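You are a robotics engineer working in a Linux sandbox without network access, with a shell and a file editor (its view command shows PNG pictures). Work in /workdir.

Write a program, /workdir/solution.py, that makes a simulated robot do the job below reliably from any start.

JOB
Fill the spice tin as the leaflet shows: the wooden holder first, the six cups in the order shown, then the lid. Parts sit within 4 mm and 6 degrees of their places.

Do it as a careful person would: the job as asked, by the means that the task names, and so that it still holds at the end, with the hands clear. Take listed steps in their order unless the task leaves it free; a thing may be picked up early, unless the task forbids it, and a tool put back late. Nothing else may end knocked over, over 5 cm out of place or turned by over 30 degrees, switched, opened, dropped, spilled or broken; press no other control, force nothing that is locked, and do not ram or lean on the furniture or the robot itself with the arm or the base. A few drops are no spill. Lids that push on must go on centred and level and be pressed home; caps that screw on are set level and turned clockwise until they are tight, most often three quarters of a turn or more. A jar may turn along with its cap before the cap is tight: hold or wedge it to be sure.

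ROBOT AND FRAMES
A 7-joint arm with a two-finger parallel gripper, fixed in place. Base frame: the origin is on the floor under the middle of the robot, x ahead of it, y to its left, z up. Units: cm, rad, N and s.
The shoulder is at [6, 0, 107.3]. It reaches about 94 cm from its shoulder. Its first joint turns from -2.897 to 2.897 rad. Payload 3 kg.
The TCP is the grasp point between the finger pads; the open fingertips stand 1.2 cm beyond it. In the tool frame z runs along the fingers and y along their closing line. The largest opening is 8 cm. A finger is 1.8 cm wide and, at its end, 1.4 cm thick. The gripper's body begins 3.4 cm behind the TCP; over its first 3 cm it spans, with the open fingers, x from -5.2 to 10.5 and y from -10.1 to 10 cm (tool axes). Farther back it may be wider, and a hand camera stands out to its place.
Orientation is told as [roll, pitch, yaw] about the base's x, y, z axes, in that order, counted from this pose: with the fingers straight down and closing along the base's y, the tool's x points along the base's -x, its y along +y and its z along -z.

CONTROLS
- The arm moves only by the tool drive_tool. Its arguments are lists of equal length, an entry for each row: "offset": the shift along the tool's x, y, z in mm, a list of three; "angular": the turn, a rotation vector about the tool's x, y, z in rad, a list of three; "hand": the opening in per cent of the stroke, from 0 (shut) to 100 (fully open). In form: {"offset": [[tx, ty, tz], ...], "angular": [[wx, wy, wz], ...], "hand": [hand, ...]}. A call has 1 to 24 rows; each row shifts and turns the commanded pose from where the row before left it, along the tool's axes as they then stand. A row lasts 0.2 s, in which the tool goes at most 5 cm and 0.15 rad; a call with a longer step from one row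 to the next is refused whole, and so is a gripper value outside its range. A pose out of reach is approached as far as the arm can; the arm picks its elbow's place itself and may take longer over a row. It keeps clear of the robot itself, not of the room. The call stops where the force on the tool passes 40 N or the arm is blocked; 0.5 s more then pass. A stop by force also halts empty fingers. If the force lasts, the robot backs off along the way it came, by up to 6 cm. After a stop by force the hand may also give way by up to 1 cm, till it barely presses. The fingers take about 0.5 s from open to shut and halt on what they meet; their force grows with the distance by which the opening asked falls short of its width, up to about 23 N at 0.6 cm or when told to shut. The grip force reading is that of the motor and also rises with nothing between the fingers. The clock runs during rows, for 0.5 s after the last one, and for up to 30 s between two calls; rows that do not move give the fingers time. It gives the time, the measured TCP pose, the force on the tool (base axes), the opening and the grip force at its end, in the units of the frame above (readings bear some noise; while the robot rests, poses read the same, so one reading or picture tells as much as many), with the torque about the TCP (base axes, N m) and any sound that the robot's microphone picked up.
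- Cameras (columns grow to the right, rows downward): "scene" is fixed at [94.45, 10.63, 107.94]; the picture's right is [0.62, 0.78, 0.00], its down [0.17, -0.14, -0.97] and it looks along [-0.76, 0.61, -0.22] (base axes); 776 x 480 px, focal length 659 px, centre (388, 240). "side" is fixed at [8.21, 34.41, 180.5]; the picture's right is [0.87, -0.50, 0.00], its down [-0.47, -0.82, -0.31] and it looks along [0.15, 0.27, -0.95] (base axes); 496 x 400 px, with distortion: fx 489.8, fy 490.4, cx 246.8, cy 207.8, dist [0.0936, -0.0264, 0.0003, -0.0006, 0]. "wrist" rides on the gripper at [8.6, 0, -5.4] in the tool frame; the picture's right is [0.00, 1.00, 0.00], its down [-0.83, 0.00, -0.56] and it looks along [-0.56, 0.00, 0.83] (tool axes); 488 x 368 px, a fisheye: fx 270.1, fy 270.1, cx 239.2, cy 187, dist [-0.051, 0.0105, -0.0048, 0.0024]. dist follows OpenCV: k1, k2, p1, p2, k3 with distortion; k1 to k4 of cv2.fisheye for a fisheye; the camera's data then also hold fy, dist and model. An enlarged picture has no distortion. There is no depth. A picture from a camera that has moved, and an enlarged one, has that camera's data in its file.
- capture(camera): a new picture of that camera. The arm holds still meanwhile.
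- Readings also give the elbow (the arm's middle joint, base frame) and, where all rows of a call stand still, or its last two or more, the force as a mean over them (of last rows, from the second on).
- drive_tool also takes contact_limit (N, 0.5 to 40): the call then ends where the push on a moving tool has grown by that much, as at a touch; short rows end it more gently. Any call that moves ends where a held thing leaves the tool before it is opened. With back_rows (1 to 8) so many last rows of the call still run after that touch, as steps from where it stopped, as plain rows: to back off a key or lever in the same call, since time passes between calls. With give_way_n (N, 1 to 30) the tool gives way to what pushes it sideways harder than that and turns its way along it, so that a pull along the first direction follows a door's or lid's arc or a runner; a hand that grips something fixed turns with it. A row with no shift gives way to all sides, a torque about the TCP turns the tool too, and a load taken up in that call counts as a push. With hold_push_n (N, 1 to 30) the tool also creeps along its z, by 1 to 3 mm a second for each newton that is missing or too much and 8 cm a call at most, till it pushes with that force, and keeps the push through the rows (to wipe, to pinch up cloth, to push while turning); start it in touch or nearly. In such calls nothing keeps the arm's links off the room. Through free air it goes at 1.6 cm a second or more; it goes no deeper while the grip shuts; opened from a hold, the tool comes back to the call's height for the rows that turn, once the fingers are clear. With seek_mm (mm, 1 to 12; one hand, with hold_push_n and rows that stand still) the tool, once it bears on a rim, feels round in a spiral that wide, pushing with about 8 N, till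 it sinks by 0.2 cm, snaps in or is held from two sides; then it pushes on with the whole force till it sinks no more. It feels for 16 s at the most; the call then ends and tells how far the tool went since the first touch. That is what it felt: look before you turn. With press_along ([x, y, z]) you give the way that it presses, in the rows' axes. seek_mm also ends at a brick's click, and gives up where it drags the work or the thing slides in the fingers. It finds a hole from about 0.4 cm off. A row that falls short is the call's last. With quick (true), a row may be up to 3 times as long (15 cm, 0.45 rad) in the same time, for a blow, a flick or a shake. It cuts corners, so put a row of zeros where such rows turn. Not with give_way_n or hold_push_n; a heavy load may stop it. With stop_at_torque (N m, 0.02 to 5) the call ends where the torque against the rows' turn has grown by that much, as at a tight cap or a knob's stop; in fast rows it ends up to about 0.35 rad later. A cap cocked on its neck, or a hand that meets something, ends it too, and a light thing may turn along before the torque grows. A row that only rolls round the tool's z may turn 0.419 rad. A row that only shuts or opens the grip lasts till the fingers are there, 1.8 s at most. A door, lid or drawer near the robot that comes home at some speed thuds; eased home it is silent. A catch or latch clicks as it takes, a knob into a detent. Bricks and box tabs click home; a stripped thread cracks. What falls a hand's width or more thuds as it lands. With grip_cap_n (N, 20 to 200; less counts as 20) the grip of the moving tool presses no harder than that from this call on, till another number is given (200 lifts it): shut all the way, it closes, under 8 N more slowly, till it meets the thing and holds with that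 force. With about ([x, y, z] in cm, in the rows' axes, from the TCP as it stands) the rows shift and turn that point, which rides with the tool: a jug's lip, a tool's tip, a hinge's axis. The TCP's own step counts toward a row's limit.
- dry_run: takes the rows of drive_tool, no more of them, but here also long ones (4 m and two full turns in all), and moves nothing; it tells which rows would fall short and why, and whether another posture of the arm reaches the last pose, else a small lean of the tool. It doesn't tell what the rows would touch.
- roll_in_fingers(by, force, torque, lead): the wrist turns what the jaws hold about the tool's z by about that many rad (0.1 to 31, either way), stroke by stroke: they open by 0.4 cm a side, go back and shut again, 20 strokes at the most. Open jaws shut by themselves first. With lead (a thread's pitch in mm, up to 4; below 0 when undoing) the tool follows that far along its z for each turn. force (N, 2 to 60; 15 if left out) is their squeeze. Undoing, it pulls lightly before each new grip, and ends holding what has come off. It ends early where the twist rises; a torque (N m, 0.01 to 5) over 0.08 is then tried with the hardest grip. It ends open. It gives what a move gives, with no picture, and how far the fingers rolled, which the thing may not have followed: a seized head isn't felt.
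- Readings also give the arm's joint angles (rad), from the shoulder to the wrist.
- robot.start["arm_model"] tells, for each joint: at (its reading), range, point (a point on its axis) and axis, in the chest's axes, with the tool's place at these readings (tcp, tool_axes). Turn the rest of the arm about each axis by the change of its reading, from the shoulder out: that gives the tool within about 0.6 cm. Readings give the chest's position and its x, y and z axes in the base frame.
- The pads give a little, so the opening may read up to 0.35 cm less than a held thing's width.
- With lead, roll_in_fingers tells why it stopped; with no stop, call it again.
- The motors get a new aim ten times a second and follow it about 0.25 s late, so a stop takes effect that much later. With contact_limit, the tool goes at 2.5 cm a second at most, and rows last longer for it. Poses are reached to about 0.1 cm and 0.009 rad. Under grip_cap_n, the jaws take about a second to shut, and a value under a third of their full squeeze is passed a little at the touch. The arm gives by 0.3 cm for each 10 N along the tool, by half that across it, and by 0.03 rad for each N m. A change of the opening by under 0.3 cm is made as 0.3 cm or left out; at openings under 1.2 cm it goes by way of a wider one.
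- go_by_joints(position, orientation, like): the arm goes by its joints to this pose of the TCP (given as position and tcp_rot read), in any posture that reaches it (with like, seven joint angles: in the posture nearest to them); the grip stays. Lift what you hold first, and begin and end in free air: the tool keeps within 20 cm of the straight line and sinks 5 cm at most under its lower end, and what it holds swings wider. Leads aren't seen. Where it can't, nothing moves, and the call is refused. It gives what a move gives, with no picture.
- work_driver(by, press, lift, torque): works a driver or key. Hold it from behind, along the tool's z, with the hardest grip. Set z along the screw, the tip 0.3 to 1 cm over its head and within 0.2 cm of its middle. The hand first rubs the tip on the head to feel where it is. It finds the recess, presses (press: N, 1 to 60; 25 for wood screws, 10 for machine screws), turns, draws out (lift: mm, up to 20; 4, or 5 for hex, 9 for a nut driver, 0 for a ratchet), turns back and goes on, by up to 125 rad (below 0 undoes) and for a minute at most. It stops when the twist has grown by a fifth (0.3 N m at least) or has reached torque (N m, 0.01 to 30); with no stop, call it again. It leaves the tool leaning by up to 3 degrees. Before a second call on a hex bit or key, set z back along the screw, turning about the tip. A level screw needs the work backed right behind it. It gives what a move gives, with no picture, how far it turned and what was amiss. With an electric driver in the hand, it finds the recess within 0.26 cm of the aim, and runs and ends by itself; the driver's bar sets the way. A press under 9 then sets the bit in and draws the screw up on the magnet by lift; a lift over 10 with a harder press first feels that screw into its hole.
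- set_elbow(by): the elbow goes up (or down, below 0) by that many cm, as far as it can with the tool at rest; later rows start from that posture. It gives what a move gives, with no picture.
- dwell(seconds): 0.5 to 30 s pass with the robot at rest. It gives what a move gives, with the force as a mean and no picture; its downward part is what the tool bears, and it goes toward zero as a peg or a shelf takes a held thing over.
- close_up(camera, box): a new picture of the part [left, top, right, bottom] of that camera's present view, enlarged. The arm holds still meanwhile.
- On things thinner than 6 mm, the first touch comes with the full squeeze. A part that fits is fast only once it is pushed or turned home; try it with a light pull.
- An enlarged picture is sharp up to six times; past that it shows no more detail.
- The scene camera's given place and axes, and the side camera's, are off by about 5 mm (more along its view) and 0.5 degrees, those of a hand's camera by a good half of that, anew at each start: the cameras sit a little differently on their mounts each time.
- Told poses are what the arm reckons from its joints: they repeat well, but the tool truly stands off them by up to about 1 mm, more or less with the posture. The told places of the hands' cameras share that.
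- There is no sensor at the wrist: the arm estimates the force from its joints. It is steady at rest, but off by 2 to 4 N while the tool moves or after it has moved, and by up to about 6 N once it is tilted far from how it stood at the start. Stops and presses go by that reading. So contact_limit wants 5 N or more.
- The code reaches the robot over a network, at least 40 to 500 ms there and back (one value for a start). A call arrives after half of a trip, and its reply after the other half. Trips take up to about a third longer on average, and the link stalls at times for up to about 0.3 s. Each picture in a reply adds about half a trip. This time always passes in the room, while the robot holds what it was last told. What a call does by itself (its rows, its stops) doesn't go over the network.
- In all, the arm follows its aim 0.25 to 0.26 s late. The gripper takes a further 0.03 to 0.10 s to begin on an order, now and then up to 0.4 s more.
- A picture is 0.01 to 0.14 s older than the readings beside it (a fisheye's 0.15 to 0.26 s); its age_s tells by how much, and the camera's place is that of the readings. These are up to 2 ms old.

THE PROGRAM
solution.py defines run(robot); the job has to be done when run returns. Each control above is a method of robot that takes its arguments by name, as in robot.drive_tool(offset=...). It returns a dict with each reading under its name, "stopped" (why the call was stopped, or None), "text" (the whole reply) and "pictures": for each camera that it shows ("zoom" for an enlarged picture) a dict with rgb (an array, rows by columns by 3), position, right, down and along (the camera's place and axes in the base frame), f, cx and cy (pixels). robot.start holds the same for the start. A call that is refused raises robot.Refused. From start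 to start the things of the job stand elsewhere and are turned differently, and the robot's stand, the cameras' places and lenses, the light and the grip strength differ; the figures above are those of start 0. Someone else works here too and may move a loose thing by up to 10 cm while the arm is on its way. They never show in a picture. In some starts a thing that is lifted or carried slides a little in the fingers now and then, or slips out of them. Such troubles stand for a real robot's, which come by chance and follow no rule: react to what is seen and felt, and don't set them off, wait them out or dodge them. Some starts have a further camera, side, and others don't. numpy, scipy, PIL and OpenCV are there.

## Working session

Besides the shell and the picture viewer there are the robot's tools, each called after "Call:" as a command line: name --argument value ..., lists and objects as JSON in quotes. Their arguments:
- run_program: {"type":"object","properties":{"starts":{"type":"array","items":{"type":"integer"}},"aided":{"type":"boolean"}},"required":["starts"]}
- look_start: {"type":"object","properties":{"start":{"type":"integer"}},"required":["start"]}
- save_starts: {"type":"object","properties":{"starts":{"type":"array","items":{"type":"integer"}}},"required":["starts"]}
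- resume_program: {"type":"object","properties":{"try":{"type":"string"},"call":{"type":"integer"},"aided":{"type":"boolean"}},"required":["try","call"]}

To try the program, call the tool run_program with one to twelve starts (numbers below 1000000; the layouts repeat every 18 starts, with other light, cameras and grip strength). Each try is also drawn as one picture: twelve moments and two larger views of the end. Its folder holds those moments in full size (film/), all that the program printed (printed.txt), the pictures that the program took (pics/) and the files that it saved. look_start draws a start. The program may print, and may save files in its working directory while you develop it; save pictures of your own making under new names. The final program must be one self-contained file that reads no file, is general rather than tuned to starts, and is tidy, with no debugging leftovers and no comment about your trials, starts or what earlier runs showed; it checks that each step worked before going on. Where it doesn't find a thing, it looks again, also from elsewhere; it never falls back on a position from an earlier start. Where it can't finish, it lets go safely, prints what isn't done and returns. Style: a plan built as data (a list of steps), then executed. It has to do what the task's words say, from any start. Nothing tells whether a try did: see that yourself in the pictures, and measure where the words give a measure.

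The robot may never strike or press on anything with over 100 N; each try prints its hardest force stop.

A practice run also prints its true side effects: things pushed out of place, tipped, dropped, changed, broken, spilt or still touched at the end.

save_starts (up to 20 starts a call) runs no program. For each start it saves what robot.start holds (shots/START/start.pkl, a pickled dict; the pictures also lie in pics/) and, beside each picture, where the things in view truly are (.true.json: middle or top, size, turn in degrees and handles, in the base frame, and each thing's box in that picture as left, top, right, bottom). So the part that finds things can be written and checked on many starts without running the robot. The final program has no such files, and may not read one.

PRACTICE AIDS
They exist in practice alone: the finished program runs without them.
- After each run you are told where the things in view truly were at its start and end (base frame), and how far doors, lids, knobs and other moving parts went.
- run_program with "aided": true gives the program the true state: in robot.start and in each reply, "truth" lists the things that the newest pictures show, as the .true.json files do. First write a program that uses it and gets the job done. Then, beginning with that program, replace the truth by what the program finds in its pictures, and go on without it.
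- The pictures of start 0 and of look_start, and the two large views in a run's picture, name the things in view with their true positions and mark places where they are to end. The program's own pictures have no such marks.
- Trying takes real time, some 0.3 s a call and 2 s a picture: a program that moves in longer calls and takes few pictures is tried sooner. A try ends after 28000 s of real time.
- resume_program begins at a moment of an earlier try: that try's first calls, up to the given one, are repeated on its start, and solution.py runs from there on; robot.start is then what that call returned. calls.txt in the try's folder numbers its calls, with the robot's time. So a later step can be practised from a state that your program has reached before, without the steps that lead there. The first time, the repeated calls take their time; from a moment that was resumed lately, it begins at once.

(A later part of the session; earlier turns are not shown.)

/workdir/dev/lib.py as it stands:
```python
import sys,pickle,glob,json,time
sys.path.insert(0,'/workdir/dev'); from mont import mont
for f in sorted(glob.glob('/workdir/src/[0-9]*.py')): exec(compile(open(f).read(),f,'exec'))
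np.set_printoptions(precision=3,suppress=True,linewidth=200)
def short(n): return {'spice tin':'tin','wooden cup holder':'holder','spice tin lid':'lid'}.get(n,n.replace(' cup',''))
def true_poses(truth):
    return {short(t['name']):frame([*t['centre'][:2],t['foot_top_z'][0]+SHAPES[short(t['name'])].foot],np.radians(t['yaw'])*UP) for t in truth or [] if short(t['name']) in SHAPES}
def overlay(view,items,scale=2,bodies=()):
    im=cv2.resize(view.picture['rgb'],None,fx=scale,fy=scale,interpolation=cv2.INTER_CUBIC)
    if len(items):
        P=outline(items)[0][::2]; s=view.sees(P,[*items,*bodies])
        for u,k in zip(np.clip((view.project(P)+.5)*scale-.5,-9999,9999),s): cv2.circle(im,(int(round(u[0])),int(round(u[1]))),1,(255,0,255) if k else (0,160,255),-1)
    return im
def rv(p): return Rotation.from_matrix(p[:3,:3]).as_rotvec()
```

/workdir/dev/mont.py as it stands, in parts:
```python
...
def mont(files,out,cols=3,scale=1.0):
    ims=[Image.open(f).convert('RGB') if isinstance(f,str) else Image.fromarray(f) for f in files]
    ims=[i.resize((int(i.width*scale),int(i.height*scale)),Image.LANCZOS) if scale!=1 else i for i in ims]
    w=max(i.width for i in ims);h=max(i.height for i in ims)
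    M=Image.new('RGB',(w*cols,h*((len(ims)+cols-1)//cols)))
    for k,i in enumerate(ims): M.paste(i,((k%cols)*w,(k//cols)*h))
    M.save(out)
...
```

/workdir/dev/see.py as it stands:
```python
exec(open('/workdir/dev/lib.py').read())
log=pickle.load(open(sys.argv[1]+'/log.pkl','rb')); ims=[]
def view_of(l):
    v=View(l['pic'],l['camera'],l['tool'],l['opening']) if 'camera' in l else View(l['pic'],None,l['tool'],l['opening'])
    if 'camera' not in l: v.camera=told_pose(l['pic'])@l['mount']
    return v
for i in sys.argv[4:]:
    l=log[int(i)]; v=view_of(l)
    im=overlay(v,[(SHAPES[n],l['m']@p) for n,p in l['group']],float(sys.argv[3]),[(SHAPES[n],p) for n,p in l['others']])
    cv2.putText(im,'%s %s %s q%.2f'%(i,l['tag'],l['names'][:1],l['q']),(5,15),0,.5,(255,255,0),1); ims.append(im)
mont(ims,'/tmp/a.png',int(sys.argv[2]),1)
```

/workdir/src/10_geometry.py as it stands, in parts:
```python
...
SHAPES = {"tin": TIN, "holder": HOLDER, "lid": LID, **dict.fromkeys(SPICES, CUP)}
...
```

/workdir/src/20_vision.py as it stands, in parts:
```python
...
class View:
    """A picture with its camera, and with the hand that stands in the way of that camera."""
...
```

Call:
run_program --starts '[0,1,2,3,4,5,6,7,10,11,12,13]' --aided true

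```text
start 0: the program ran to its end; ended at 642 s after 336 calls; force stops 1, the hardest at 40 N; side effects: none; picture: runs/009_start0/film.png
truly, at the start (base frame, cm): spice tin middle [20.7, 72.6, 76.6], turned 180.0 degrees; wooden cup holder middle [-6.2, 70.4, 76.1], turned -167.0 degrees; turmeric cup middle [26.2, 54.2, 76.1], turned -119.0 degrees; chilli cup middle [-4.6, 50.6, 76.1], turned -162.0 degrees; fennel cup middle [49.0, 56.6, 76.1], turned -144.0 degrees; cumin cup middle [-12.6, 52.3, 76.1], turned -83.0 degrees; mustard cup middle [38.7, 59.1, 76.1], turned -15.0 degrees; salt cup middle [12.6, 57.4, 76.1], turned 114.0 degrees; spice tin lid middle [44.4, 77.1, 75.6], turned 82.0 degrees
truly, at the end (base frame, cm): spice tin middle [20.7, 72.6, 76.6], turned 180.0 degrees; wooden cup holder middle [20.9, 72.7, 76.5], turned 153.0 degrees; turmeric cup middle [26.0, 76.0, 76.5], turned -167.0 degrees; chilli cup middle [20.6, 78.9, 76.5], turned 175.0 degrees; fennel cup middle [15.4, 75.6, 76.5], turned -46.0 degrees; cumin cup middle [15.6, 69.4, 76.5], turned 12.0 degrees; mustard cup middle [31.0, 54.7, 76.1], turned 0.0 degrees; salt cup middle [26.4, 69.8, 76.5], turned -3.0 degrees; spice tin lid middle [44.4, 77.1, 75.6], turned 82.0 degrees
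mustard: it is not between the fingers
mustard: the holder's holes cannot be made out
mustard: the holder's holes cannot be made out
mustard: the holder's holes cannot be made out
mustard: the holder's holes cannot be made out
Stopped: the mustard is not in its place after 5 attempts. Not done: mustard, lid

start 1: the program ran to its end; ended at 514 s after 288 calls; force stops 0; side effects: none; picture: runs/009_start1/film.png
truly, at the start (base frame, cm): spice tin middle [14.8, 70.0, 76.6], turned -168.0 degrees; wooden cup holder middle [-9.6, 70.4, 76.1], turned -6.0 degrees; turmeric cup middle [30.4, 48.2, 76.1], turned 114.0 degrees; chilli cup middle [-14.9, 53.2, 76.1], turned -159.0 degrees; fennel cup middle [8.4, 45.1, 76.1], turned 169.0 degrees; cumin cup middle [-12.0, 44.4, 76.1], turned 90.0 degrees; mustard cup middle [19.5, 49.3, 76.1], turned -81.0 degrees; salt cup middle [-2.0, 45.4, 76.1], turned -89.0 degrees; spice tin lid middle [40.8, 68.8, 75.6], turned -11.0 degrees
truly, at the end (base frame, cm): spice tin middle [14.8, 70.1, 76.6], turned -168.0 degrees; wooden cup holder middle [14.9, 70.2, 76.5], turned -23.0 degrees; turmeric cup middle [19.8, 74.0, 76.5], turned 76.0 degrees; chilli cup middle [14.1, 76.4, 76.5], turned -177.0 degrees; fennel cup middle [9.1, 72.7, 76.5], turned -122.0 degrees; cumin cup middle [9.9, 66.4, 76.5], turned -167.0 degrees; mustard cup middle [15.6, 64.0, 76.5], turned -54.0 degrees; salt cup middle [20.6, 67.8, 76.5], turned 153.0 degrees; spice tin lid middle [14.6, 70.2, 80.2], turned 11.0 degrees
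salt: it is not between the fingers
mustard: the holder's holes cannot be made out
The tin is filled and its lid is on.

start 2: the program ran to its end; ended at 493 s after 259 calls; force stops 0; side effects: none; picture: runs/009_start2/film.png
truly, at the start (base frame, cm): spice tin middle [25.0, 74.7, 76.6], turned -177.0 degrees; wooden cup holder middle [-1.0, 67.9, 76.1], turned -169.0 degrees; turmeric cup middle [38.9, 55.4, 76.1], turned 172.0 degrees; chilli cup middle [-8.7, 51.7, 76.1], turned -57.0 degrees; fennel cup middle [47.9, 56.1, 76.1], turned 96.0 degrees; cumin cup middle [18.1, 55.8, 76.1], turned 124.0 degrees; mustard cup middle [29.4, 54.8, 76.1], turned 8.0 degrees; salt cup middle [9.4, 51.2, 76.1], turned 163.0 degrees; spice tin lid middle [50.8, 72.2, 75.6], turned -180.0 degrees
truly, at the end (base frame, cm): spice tin middle [25.0, 74.7, 76.6], turned -177.0 degrees; wooden cup holder middle [25.1, 74.8, 76.5], turned 150.0 degrees; turmeric cup middle [30.6, 77.9, 76.5], turned 132.0 degrees; chilli cup middle [25.2, 81.1, 76.5], turned -76.0 degrees; fennel cup middle [19.8, 78.0, 76.5], turned -169.0 degrees; cumin cup middle [19.8, 71.7, 76.5], turned -111.0 degrees; mustard cup middle [25.1, 68.7, 76.5], turned -147.0 degrees; salt cup middle [30.5, 71.7, 76.5], turned 38.0 degrees; spice tin lid middle [24.8, 74.6, 80.2], turned -160.0 degrees
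salt: it slipped out of the fingers
The tin is filled and its lid is on.

start 3: the program ran to its end; ended at 401 s after 238 calls; force stops 0; side effects: none; picture: runs/009_start3/film.png
truly, at the start (base frame, cm): spice tin middle [11.3, 74.0, 76.6], turned 165.0 degrees; wooden cup holder middle [-14.8, 73.1, 76.1], turned 94.0 degrees; turmeric cup middle [43.9, 56.9, 76.1], turned 35.0 degrees; chilli cup middle [-18.2, 56.2, 76.1], turned -27.0 degrees; fennel cup middle [25.5, 55.3, 76.1], turned -108.0 degrees; cumin cup middle [34.1, 51.3, 76.1], turned 161.0 degrees; mustard cup middle [17.1, 54.8, 76.1], turned 1.0 degrees; salt cup middle [-5.6, 56.1, 76.1], turned 89.0 degrees; spice tin lid middle [38.4, 74.9, 75.6], turned -176.0 degrees
truly, at the end (base frame, cm): spice tin middle [11.3, 74.0, 76.6], turned 165.0 degrees; wooden cup holder middle [11.3, 74.2, 76.5], turned 100.0 degrees; turmeric cup middle [16.0, 78.2, 76.5], turned 11.0 degrees; chilli cup middle [10.2, 80.3, 76.5], turned -45.0 degrees; fennel cup middle [5.5, 76.3, 76.5], turned -17.0 degrees; cumin cup middle [6.6, 70.1, 76.5], turned -44.0 degrees; mustard cup middle [12.4, 68.1, 76.5], turned -158.0 degrees; salt cup middle [17.2, 72.0, 76.5], turned -35.0 degrees; spice tin lid middle [11.2, 74.2, 80.2], turned -150.0 degrees
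The tin is filled and its lid is on.

start 4: the program ran to its end; ended at 668 s after 381 calls; force stops 0; side effects: none; picture: runs/009_start4/film.png
truly, at the start (base frame, cm): spice tin middle [18.0, 71.3, 76.6], turned -176.0 degrees; wooden cup holder middle [-10.5, 68.2, 76.1], turned 46.0 degrees; turmeric cup middle [35.6, 50.9, 76.1], turned 76.0 degrees; chilli cup middle [-7.8, 48.1, 76.1], turned 35.0 degrees; fennel cup middle [49.0, 49.1, 76.1], turned 1.0 degrees; cumin cup middle [14.2, 47.3, 76.1], turned 115.0 degrees; mustard cup middle [22.2, 46.4, 76.1], turned -99.0 degrees; salt cup middle [8.2, 55.5, 76.1], turned 95.0 degrees; spice tin lid middle [44.9, 70.0, 75.6], turned 167.0 degrees
truly, at the end (base frame, cm): spice tin middle [18.0, 71.4, 76.6], turned -176.0 degrees; wooden cup holder middle [18.2, 71.5, 76.5], turned 34.0 degrees; turmeric cup middle [23.4, 75.0, 76.5], turned 65.0 degrees; chilli cup middle [17.7, 77.7, 76.5], turned 16.0 degrees; fennel cup middle [12.6, 74.2, 76.5], turned 106.0 degrees; cumin cup middle [13.0, 67.9, 76.5], turned -96.0 degrees; mustard cup middle [22.2, 46.6, 76.1], turned 106.0 degrees; salt cup middle [23.7, 68.8, 76.5], turned 150.0 degrees; spice tin lid middle [44.9, 70.0, 75.6], turned 167.0 degrees
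turmeric: it is not between the fingers
mustard: the holder's holes cannot be made out
mustard: the holder's holes cannot be made out
mustard: the tin is not where it was
mustard: the tin is not where it was
mustard: the holder's holes cannot be made out
Stopped: the mustard is not in its place after 5 attempts. Not done: mustard, lid

start 5: the program ran to its end; ended at 621 s after 326 calls; force stops 0; side effects: none; picture: runs/009_start5/film.png
truly, at the start (base frame, cm): spice tin middle [21.2, 70.6, 76.6], turned 176.0 degrees; wooden cup holder middle [-3.5, 72.2, 76.1], turned -177.0 degrees; turmeric cup middle [37.7, 49.2, 76.1], turned -146.0 degrees; chilli cup middle [-6.3, 50.2, 76.1], turned 12.0 degrees; fennel cup middle [46.3, 52.5, 76.1], turned -94.0 degrees; cumin cup middle [26.6, 49.3, 76.1], turned -75.0 degrees; mustard cup middle [59.0, 55.3, 76.1], turned 64.0 degrees; salt cup middle [11.2, 49.7, 76.1], turned 105.0 degrees; spice tin lid middle [50.6, 71.2, 75.6], turned -92.0 degrees
truly, at the end (base frame, cm): spice tin middle [21.2, 70.7, 76.6], turned 176.0 degrees; wooden cup holder middle [21.2, 70.8, 76.5], turned 152.0 degrees; turmeric cup middle [26.5, 74.1, 76.5], turned -177.0 degrees; chilli cup middle [21.0, 76.9, 76.5], turned -2.0 degrees; fennel cup middle [15.8, 73.7, 76.5], turned 3.0 degrees; cumin cup middle [16.0, 67.5, 76.5], turned 59.0 degrees; mustard cup middle [59.0, 55.3, 76.1], turned 64.0 degrees; salt cup middle [9.6, 50.1, 76.1], turned -39.0 degrees; spice tin lid middle [50.6, 71.2, 75.6], turned -92.0 degrees
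chilli: it is not between the fingers
salt: it slipped out of the fingers
salt: the holder's holes cannot be made out
salt: the holder's holes cannot be made out
salt: the holder's holes cannot be made out
salt: the holder's holes cannot be made out
Stopped: the salt is not in its place after 5 attempts. Not done: salt, mustard, lid

start 6: the program ran to its end; ended at 622 s after 310 calls; force stops 0; side effects: none; picture: runs/009_start6/film.png
truly, at the start (base frame, cm): spice tin middle [13.3, 67.0, 76.6], turned 84.0 degrees; wooden cup holder middle [-13.3, 67.4, 76.1], turned -37.0 degrees; turmeric cup middle [31.2, 50.1, 76.1], turned 101.0 degrees; chilli cup middle [-14.5, 49.0, 76.1], turned 114.0 degrees; fennel cup middle [47.5, 51.5, 76.1], turned 1.0 degrees; cumin cup middle [14.2, 48.6, 76.1], turned -98.0 degrees; mustard cup middle [22.5, 48.5, 76.1], turned -56.0 degrees; salt cup middle [-3.5, 48.4, 76.1], turned 88.0 degrees; spice tin lid middle [40.7, 68.1, 75.6], turned 99.0 degrees
truly, at the end (base frame, cm): spice tin middle [13.3, 67.0, 76.6], turned 84.0 degrees; wooden cup holder middle [13.4, 67.1, 76.5], turned -82.0 degrees; turmeric cup middle [18.2, 70.9, 76.5], turned 65.0 degrees; chilli cup middle [12.5, 73.3, 76.5], turned 92.0 degrees; fennel cup middle [7.6, 69.3, 76.5], turned 109.0 degrees; cumin cup middle [8.5, 63.3, 76.5], turned 55.0 degrees; mustard cup middle [14.2, 60.9, 76.5], turned 163.0 degrees; salt cup middle [19.2, 64.9, 76.5], turned -39.0 degrees; spice tin lid middle [13.3, 67.1, 80.2], turned 127.0 degrees
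mustard: the holder's holes cannot be made out
mustard: the holder's holes cannot be made out
The tin is filled and its lid is on.

start 7: the program ran to its end; ended at 607 s after 336 calls; force stops 0; side effects: none; picture: runs/009_start7/film.png
truly, at the start (base frame, cm): spice tin middle [23.0, 66.5, 76.6], turned 180.0 degrees; wooden cup holder middle [0.6, 62.2, 76.1], turned 93.0 degrees; turmeric cup middle [36.2, 48.1, 76.1], turned 94.0 degrees; chilli cup middle [-3.6, 45.8, 76.1], turned 95.0 degrees; fennel cup middle [48.0, 48.4, 76.1], turned -133.0 degrees; cumin cup middle [19.8, 51.4, 76.1], turned 117.0 degrees; mustard cup middle [29.0, 50.3, 76.1], turned -172.0 degrees; salt cup middle [3.8, 45.2, 76.1], turned -169.0 degrees; spice tin lid middle [46.0, 68.1, 75.6], turned -173.0 degrees
truly, at the end (base frame, cm): spice tin middle [23.0, 66.5, 76.6], turned 180.0 degrees; wooden cup holder middle [23.2, 66.6, 76.5], turned 90.0 degrees; turmeric cup middle [28.6, 69.7, 76.5], turned 74.0 degrees; chilli cup middle [23.2, 72.8, 76.5], turned 69.0 degrees; fennel cup middle [17.8, 69.8, 76.5], turned -33.0 degrees; cumin cup middle [17.8, 63.5, 76.5], turned -111.0 degrees; mustard cup middle [30.4, 49.4, 76.1], turned -165.0 degrees; salt cup middle [28.6, 63.5, 76.5], turned 70.0 degrees; spice tin lid middle [46.0, 68.1, 75.6], turned -173.0 degrees
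mustard: the holder's holes cannot be made out
mustard: the holder's holes cannot be made out
mustard: the holder's holes cannot be made out
mustard: the holder's holes cannot be made out
mustard: it slipped out of the fingers
Stopped: the mustard is not in its place after 5 attempts. Not done: mustard, lid

start 10: the program ran to its end; ended at 710 s after 391 calls; force stops 0; side effects: none; picture: runs/009_start10/film.png
truly, at the start (base frame, cm): spice tin middle [21.0, 60.4, 76.6], turned 169.0 degrees; wooden cup holder middle [-5.4, 59.6, 76.1], turned -17.0 degrees; turmeric cup middle [23.8, 43.5, 76.1], turned 168.0 degrees; chilli cup middle [4.4, 43.1, 76.1], turned 98.0 degrees; fennel cup middle [45.8, 40.4, 76.1], turned -98.0 degrees; cumin cup middle [13.9, 42.9, 76.1], turned -110.0 degrees; mustard cup middle [32.7, 37.1, 76.1], turned 150.0 degrees; salt cup middle [4.8, 35.5, 76.1], turned -88.0 degrees; spice tin lid middle [50.8, 56.1, 75.6], turned 96.0 degrees; idli plate middle [75.0, 44.0, 75.2], turned -160.0 degrees
truly, at the end (base frame, cm): spice tin middle [21.0, 60.4, 76.6], turned 169.0 degrees; wooden cup holder middle [21.0, 60.5, 76.5], turned -29.0 degrees; turmeric cup middle [26.4, 63.7, 76.5], turned 120.0 degrees; chilli cup middle [21.1, 66.7, 76.5], turned 88.0 degrees; fennel cup middle [15.7, 63.6, 76.5], turned -68.0 degrees; cumin cup middle [15.7, 57.4, 76.5], turned 16.0 degrees; mustard cup middle [32.7, 37.1, 76.1], turned 150.0 degrees; salt cup middle [26.5, 57.5, 76.5], turned 140.0 degrees; spice tin lid middle [50.8, 56.1, 75.6], turned 96.0 degrees
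fennel: the tin is not where it was
fennel: it slipped out of the fingers
salt: the holder's holes cannot be made out
salt: the tin is not where it was
salt: the holder's holes cannot be made out
salt: it slipped out of the fingers
salt: the tin is not where it was
Stopped: the salt is not in its place after 5 attempts. Not done: salt, mustard, lid

start 11: the program ran to its end; ended at 539 s after 270 calls; force stops 0; side effects: none; picture: runs/009_start11/film.png
truly, at the start (base frame, cm): spice tin middle [17.1, 56.0, 76.6], turned -172.0 degrees; wooden cup holder middle [-7.8, 59.8, 76.1], turned 14.0 degrees; turmeric cup middle [43.9, 43.1, 76.1], turned -33.0 degrees; chilli cup middle [-14.0, 42.2, 76.1], turned -82.0 degrees; fennel cup middle [33.6, 43.0, 76.1], turned -52.0 degrees; cumin cup middle [14.8, 35.8, 76.1], turned 18.0 degrees; mustard cup middle [23.7, 39.0, 76.1], turned 168.0 degrees; salt cup middle [5.1, 40.4, 76.1], turned 86.0 degrees; spice tin lid middle [43.3, 63.6, 75.6], turned -172.0 degrees
truly, at the end (base frame, cm): spice tin middle [17.1, 56.0, 76.6], turned -172.0 degrees; wooden cup holder middle [17.1, 56.1, 76.5], turned -27.0 degrees; turmeric cup middle [22.3, 59.5, 76.5], turned -60.0 degrees; chilli cup middle [16.9, 62.3, 76.5], turned -109.0 degrees; fennel cup middle [11.6, 58.9, 76.5], turned 41.0 degrees; cumin cup middle [11.9, 52.8, 76.5], turned 146.0 degrees; mustard cup middle [17.4, 49.9, 76.5], turned 17.0 degrees; salt cup middle [22.5, 53.4, 76.5], turned 83.0 degrees; spice tin lid middle [17.0, 56.0, 80.2], turned -144.0 degrees
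salt: the holder's holes cannot be made out
The tin is filled and its lid is on.

start 12: the program ran to its end; ended at 468 s after 254 calls; force stops 0; side effects: none; picture: runs/009_start12/film.png
truly, at the start (base frame, cm): spice tin middle [22.5, 62.6, 76.6], turned -90.0 degrees; wooden cup holder middle [-1.0, 64.5, 76.1], turned 9.0 degrees; turmeric cup middle [32.3, 44.0, 76.1], turned -105.0 degrees; chilli cup middle [-4.9, 48.0, 76.1], turned -48.0 degrees; fennel cup middle [51.8, 43.7, 76.1], turned 138.0 degrees; cumin cup middle [18.5, 41.9, 76.1], turned 70.0 degrees; mustard cup middle [40.7, 41.2, 76.1], turned 62.0 degrees; salt cup middle [4.4, 43.3, 76.1], turned -94.0 degrees; spice tin lid middle [44.8, 61.4, 75.6], turned -177.0 degrees
truly, at the end (base frame, cm): spice tin middle [22.5, 62.6, 76.6], turned -90.0 degrees; wooden cup holder middle [22.5, 62.7, 76.5], turned -30.0 degrees; turmeric cup middle [27.9, 65.8, 76.5], turned -146.0 degrees; chilli cup middle [22.5, 68.9, 76.5], turned -69.0 degrees; fennel cup middle [17.2, 65.8, 76.5], turned -117.0 degrees; cumin cup middle [17.1, 59.7, 76.5], turned -165.0 degrees; mustard cup middle [22.5, 56.5, 76.5], turned -79.0 degrees; salt cup middle [27.9, 59.6, 76.5], turned 141.0 degrees; spice tin lid middle [22.5, 62.6, 80.2], turned -153.0 degrees
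holder: it is not between the fingers
The tin is filled and its lid is on.

start 13: the program ran to its end; ended at 672 s after 323 calls; force stops 0; side effects: none; picture: runs/009_start13/film.png
truly, at the start (base frame, cm): spice tin middle [54.2, 28.4, 76.6], turned -131.0 degrees; wooden cup holder middle [37.8, 44.6, 76.1], turned 48.0 degrees; turmeric cup middle [53.3, -0.8, 76.1], turned -59.0 degrees; chilli cup middle [21.5, 40.3, 76.1], turned -140.0 degrees; fennel cup middle [63.6, 0.0, 76.1], turned 142.0 degrees; cumin cup middle [35.2, 13.3, 76.1], turned -66.0 degrees; mustard cup middle [45.4, 10.2, 76.1], turned 143.0 degrees; salt cup middle [27.0, 30.2, 76.1], turned 29.0 degrees; spice tin lid middle [75.1, 13.4, 75.6], turned 113.0 degrees
truly, at the end (base frame, cm): spice tin middle [54.2, 28.4, 76.6], turned -131.0 degrees; wooden cup holder middle [54.4, 28.4, 76.5], turned 44.0 degrees; turmeric cup middle [60.4, 26.6, 76.5], turned -85.0 degrees; chilli cup middle [58.8, 32.7, 76.5], turned -176.0 degrees; fennel cup middle [52.9, 34.4, 76.5], turned -114.0 degrees; cumin cup middle [48.4, 30.1, 76.5], turned 63.0 degrees; mustard cup middle [49.9, 24.1, 76.5], turned 21.0 degrees; salt cup middle [55.9, 22.4, 76.5], turned -106.0 degrees; spice tin lid middle [54.1, 28.5, 80.2], turned 143.0 degrees
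mustard: the holder's holes cannot be made out
mustard: the holder's holes cannot be made out
mustard: it is not between the fingers
The tin is filled and its lid is on.
```

```bash
cd /workdir && cat > dev/qs.py <<'EOF'
import sys,glob,pickle,collections,numpy as np
Q=collections.defaultdict(list)
for f in sorted(sum((glob.glob(a+'/log.pkl') for a in sys.argv[1:]),[])):
    for i,l in enumerate(pickle.load(open(f,'rb'))):
        if l['names']:
            n=l['names'][0]; n='cup' if n not in('tin','holder','lid') else n
            if n=='tin' and not l['new'] or n=='holder' and l['tag']=='insert': n+=str(len(l['names']) if n=='tin' else sum(np.linalg.norm((p-l['group'][0][1])[:2,3])<9 for m,p in l['others']))
            Q[n,l['tag'].split('/')[-1],'new' if l['new'] else ''].append((round(l['q'],2),f.split('/')[1][4:].replace('start','')+':%d'%i))
for k in sorted(Q):
    v=sorted(Q[k]); print(k,len(v),'med',v[len(v)//2][0],' '.join('%s(%s)'%x for x in v[:4]))
EOF
python dev/qs.py 'runs/009*'; grep -B12 -A6 'stopped in row.*passed\|over 40\|40 N' runs/009_start0/dev.txt | cut -c1-220 | head -40; grep -h 'stopped' runs/009*/dev.txt | sed 's/.*stopped in row [0-9]*//' | sort | uniq -c
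```

```text
('cup', 'bring', '') 93 med 0.9 0.66(10:154) 0.74(10:44) 0.75(10:66) 0.76(10:83)
('cup', 'calibrate', '') 60 med 1.0 0.95(12:14) 0.95(13:11) 0.96(12:13) 0.96(2:17)
('cup', 'check', '') 66 med 1.0 0.87(4:83) 0.97(13:118) 0.97(7:77) 0.98(1:44)
('cup', 'find', 'new') 33 med 1.0 0.87(10:146) 0.89(5:77) 0.9(10:125) 0.92(10:100)
('cup', 'insert', '') 157 med 0.93 0.59(10:156) 0.71(10:46) 0.77(10:85) 0.77(4:79)
('cup', 'pick', '') 299 med 0.95 0.01(13:104) 0.02(1:69) 0.03(5:25) 0.11(0:80)
('cup', 'survey', 'new') 72 med 1.0 0.84(3:5) 0.88(5:9) 0.89(0:5) 0.9(2:6)
('holder', 'bring', '') 12 med 0.94 0.89(10:24) 0.92(11:18) 0.92(13:18) 0.93(0:18)
('holder', 'check', '') 12 med 0.86 0.73(10:28) 0.76(5:22) 0.81(11:22) 0.81(13:22)
('holder', 'find', 'new') 1 med 1.0 1.0(12:21)
('holder', 'pick', '') 38 med 0.96 0.08(12:19) 0.87(10:23) 0.89(10:22) 0.89(4:17)
('holder', 'survey', 'new') 12 med 0.95 0.88(6:2) 0.9(5:2) 0.93(4:2) 0.94(0:2)
('holder1', 'insert', '') 24 med 0.93 0.67(10:27) 0.71(13:21) 0.72(4:21) 0.74(11:21)
('holder2', 'insert', '') 12 med 0.81 0.7(10:37) 0.76(13:31) 0.77(0:31) 0.79(4:31)
('holder3', 'insert', '') 12 med 0.76 0.61(10:48) 0.65(5:48) 0.68(0:42) 0.7(4:48)
('holder4', 'insert', '') 12 med 0.81 0.72(10:59) 0.75(11:53) 0.76(5:59) 0.78(1:53)
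('holder5', 'insert', '') 12 med 0.8 0.67(4:70) 0.7(5:70) 0.71(11:64) 0.73(10:87)
('holder6', 'insert', '') 18 med 0.55 0.41(10:123) 0.41(10:98) 0.41(5:87) 0.47(5:111)
('holder7', 'insert', '') 23 med 0.48 0.35(4:92) 0.37(0:116) 0.39(0:128) 0.39(4:148)
('lid', 'bring', '') 7 med 0.76 0.75(1:111) 0.75(2:102) 0.75(3:93) 0.76(11:105)
('lid', 'check', '') 7 med 0.79 0.66(2:106) 0.76(11:109) 0.79(13:127) 0.79(3:97)
('lid', 'insert', '') 14 med 0.71 0.63(3:96) 0.65(2:105) 0.66(3:95) 0.67(2:104)
('lid', 'pick', '') 21 med 0.77 0.63(2:100) 0.64(2:99) 0.7(2:101) 0.71(3:90)
('lid', 'survey', 'new') 19 med 0.72 0.35(2:4) 0.37(12:4) 0.4(10:13) 0.54(2:3)
('tin', 'bring', 'new') 2 med 0.51 0.49(10:109) 0.51(10:69)
('tin', 'check', 'new') 1 med 0.45 0.45(10:163)
('tin', 'find', 'new') 40 med 0.84 0.59(10:131) 0.64(10:127) 0.65(10:113) 0.65(4:96)
('tin', 'insert', 'new') 4 med 0.54 0.15(4:120) 0.17(4:136) 0.54(4:119) 0.54(4:135)
('tin', 'survey', 'new') 18 med 0.91 0.13(10:140) 0.5(10:135) 0.51(10:137) 0.58(10:133)
('tin1', 'bring', '') 12 med 0.86 0.79(13:19) 0.79(1:19) 0.8(10:25) 0.8(7:19)
('tin1', 'check', '') 12 med 0.84 0.79(10:29) 0.79(13:23) 0.8(6:23) 0.83(0:23)
('tin2', 'bring', '') 12 med 0.86 0.76(2:31) 0.77(0:28) 0.81(10:34) 0.82(5:34)
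('tin2', 'check', '') 12 med 0.86 0.82(10:40) 0.84(4:34) 0.84(5:40) 0.85(11:34)
('tin2', 'insert', '') 12 med 0.71 0.65(10:36) 0.65(13:30) 0.68(2:33) 0.68(4:30)
('tin3', 'bring', '') 12 med 0.76 0.56(10:45) 0.63(5:45) 0.73(13:39) 0.75(11:39)
('tin3', 'check', '') 12 med 0.79 0.51(10:51) 0.6(5:51) 0.64(13:45) 0.74(4:51)
('tin3', 'insert', '') 12 med 0.72 0.52(10:47) 0.63(5:47) 0.64(0:41) 0.64(4:47)
('tin4', 'bring', '') 12 med 0.74 0.64(10:56) 0.67(5:56) 0.69(7:50) 0.71(0:50)
('tin4', 'check', '') 12 med 0.8 0.63(10:62) 0.69(13:56) 0.7(5:62) 0.75(6:56)
('tin4', 'insert', '') 12 med 0.72 0.66(10:58) 0.66(11:52) 0.66(12:61) 0.66(5:58)
('tin5', 'bring', '') 13 med 0.73 0.49(10:67) 0.52(10:84) 0.61(5:67) 0.69(6:61)
('tin5', 'check', '') 12 med 0.75 0.5(10:90) 0.55(5:73) 0.64(4:73) 0.7(6:67)
('tin5', 'insert', '') 12 med 0.78 0.62(10:86) 0.65(5:69) 0.71(11:63) 0.71(4:69)
('tin6', 'bring', '') 19 med 0.7 0.5(10:107) 0.5(10:120) 0.53(10:95) 0.55(5:84)
('tin6', 'check', '') 11 med 0.74 0.46(10:161) 0.65(13:78) 0.68(11:90) 0.71(4:84)
('tin6', 'insert', '') 18 med 0.67 0.5(10:122) 0.52(10:97) 0.55(10:157) 0.55(5:110)
('tin7', 'bring', '') 25 med 0.67 0.52(4:103) 0.52(4:115) 0.52(4:131) 0.53(4:89)
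('tin7', 'check', '') 7 med 0.74 0.61(13:119) 0.66(6:113) 0.68(11:101) 0.74(2:98)
('tin7', 'insert', '') 25 med 0.7 0.47(4:117) 0.47(4:133) 0.54(4:105) 0.55(4:147)
('tin8', 'bring', '') 7 med 0.7 0.59(11:106) 0.62(6:118) 0.67(2:103) 0.7(13:124)
     mv let_go t179 n2  to [26.04 76.03 78.67] tw -0.92 lean 0.05 err [ 0.    0.   -0.01] 0.000 F [-0.9  1.6  3.2] op 6.5 j7 0.76  
     mv let_go t181 n7  to [26.07 76.05 80.65] tw -0.92 lean 0.05 err [ 0.03  0.02 -0.03] 0.000 F [-2.8  0.3  0.2] op 6.5 j7 0.75  
     mv let_go t183 n6  to [26.06 76.1  88.66] tw -0.92 lean 0.05 err [ 0.02  0.07 -0.01] 0.006 F [0.9 2.5 1.7] op 6.5 j7 0.76  
     mv let_go t185 n2  to [26.06 76.1  88.67] tw -0.92 lean 0.05 err [ 0.01  0.06 -0.  ] 0.005 F [0.8 2.5 1.7] op 8.0 j7 0.76  
#44 check turm OK q [1.0] at [26.03 76.08 78.72] d [-0.01  0.07  0.09] tilt [-0.  -0.2] yaw 0.0 f1226 TRUE err [0.03 0.08 0.12] tilt 0
#45 check tin+hold+chil OK q [0.83, 0.81, 0.83] at [20.74 72.62 79.15] d [-0.03 -0.03  0.07] tilt [-0. -0.] yaw 0.1 f270 TRUE err [0.04 0.02 0.05] tilt 0
     mv pick t191 n20  to [-12.56  52.1   86.31] tw 0.01 lean -0.00 err [-0.03  0.08 -0.01] 0.004 F [0.8 0.7 2.7] op 8.0 j7 -0.10  
#46 pick cumi OK q [1.0] at [-12.62  52.35  78.26] d [-0.09  0.32 -0.06] tilt [ 0. -0.] yaw 0.0 f1030 TRUE err [-0.02  0.05  0.06] tilt 0 inhand [-0.28 -0.03  8.05]
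     mv pick t194 n3  to [-12.68  52.36  82.33] tw 0.01 lean -0.00 err [-0.06  0.01  0.07] 0.004 F [-2.6  2.2  0.5] op 7.5 j7 -0.12  
     mv pick t198 n17 {'contact_limit': 7} to [-12.62  52.38  78.26] tw 0.01 lean -0.00 err [-0.    0.03  0.  ] 0.004 F [-2.7  2.8  2.2] op 7.5 j7 -0.10  
#47 pick cumi OK q [0.98] at [-12.61  52.37  78.27] d [0.01 0.02 0.01] tilt [ 0. -0.] yaw 0.0 f706 TRUE err [-0.01  0.07  0.07] tilt 0 inhand [ 0.01 -0.   -0.01]
     mv pick t199 n2  to [-12.62  52.38  78.27] tw 0.01 lean -0.00 err [-0.01  0.01 -0.  ] 0.004 F [-2.6  2.8  2.1] op 7.5 j7 -0.10  
     mv pick t200 n2  to [-12.63  52.35  78.3 ] tw 0.01 lean -0.00 err [-0.02 -0.02  0.03] 0.003 F [-2.8  1.6  6.5] op 5.01 j7 -0.10 stopped in row 1: the force on the tool passed its limit at  
     mv pick t202 n6  to [-12.7   52.36  85.06] tw 0.01 lean -0.00 err [-0.07  0.01 -0.07] 0.000 F [-1.4  1.7  0.3] op 5.01 j7 -0.07  
#48 pick cumi OK q [0.92] at [-12.68  52.35  85.03] d [ 0.   -0.02 -0.  ] tilt [-0.  -0.1] yaw 0.0 f616 TRUE err [0.02 0.05 0.03] tilt 0 inhand [ 0.01 -0.02  0.03]
     mv bring t210 n27  to [15.68 69.3  85.07] tw 2.20 lean -0.00 err [ 0.03  0.01 -0.06] 0.001 F [-1.1  1.4  2.4] op 4.99 j7 -2.14  
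#49 bring cumi OK q [0.94] at [15.57 69.26 85.03] d [-0.11 -0.06 -0.02] tilt [-1.1 -0.9] yaw -0.0 f618 TRUE err [-0.03 -0.04  0.13] tilt 1 inhand [-0.12 -0.02  0.04]
#50 bring tin+hold+chil+turm OK q [0.71, 0.7, 0.71] at [20.77 72.65 79.1 ] d [ 0.03  0.03 -0.05] tilt [-0. -0.] yaw -0.1 f270 TRUE err [0.07 0.05 0.  ] tilt 0
     mv bring t213 n2  to [15.71 69.42 85.08] tw 2.20 lean 0.02 err [-0.08  0.03 -0.02] 0.005 F [-1.   1.8  2.2] op 4.99 j7 -2.15  
     86 : the force on the tool changed by as much  
     10 : the force on the tool changed by as much a 
      1 : the force on the tool passed its limit at  
      1 : the held thing left the tool; the command 
      5 : the held thing left the tool; the commande 
     12 ['stopped', 'text', 'clock', 'position', 'tcp_rot', 'wrist_force', 'torque', 'opening', 'grasp_force', 'joint angles', 'elbow', 'chest position', 'chest axes', 'truth', 'pictures', 'arm_model']
```

```bash
cd /workdir && python - <<'EOF'
s=open('dev/see.py').read()
s='''exec(open('/workdir/dev/lib.py').read())
import functools
@functools.lru_cache(None)
def load(run,st): return pickle.load(open(glob.glob(f'/workdir/runs/{run}_start{st}/log.pkl')[0],'rb'))
def view_of(l): return View(l['pic'],l['camera'],l['tool'],l['opening'])
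if __name__=='__main__' and len(sys.argv)>4:
  ims=[]
  for a in sys.argv[4:]:
    raw=a.endswith('r'); st,i=a.rstrip('r').split(':'); l=load(sys.argv[1],st)[int(i)]; v=view_of(l)
    im=overlay(v,[] if raw else [(SHAPES[n],l['m']@p) for n,p in l['group']],float(sys.argv[3]),[(SHAPES[n],p) for n,p in l['others']])
    cv2.putText(im,'%s %s %s q%.2f'%(a,l['tag'],l['names'][:1],l['q']),(5,15),0,.5,(255,255,0),1); ims.append(im)
  mont(ims,'/tmp/a.png',int(sys.argv[2]),1)
'''
open('dev/see.py','w').write(s)
EOF
python dev/see.py 009 3 1.25 10:123r 10:123 10:122 4:92r 4:92 4:117 10:156r 10:161 2:99
```

```text
(no output)
```

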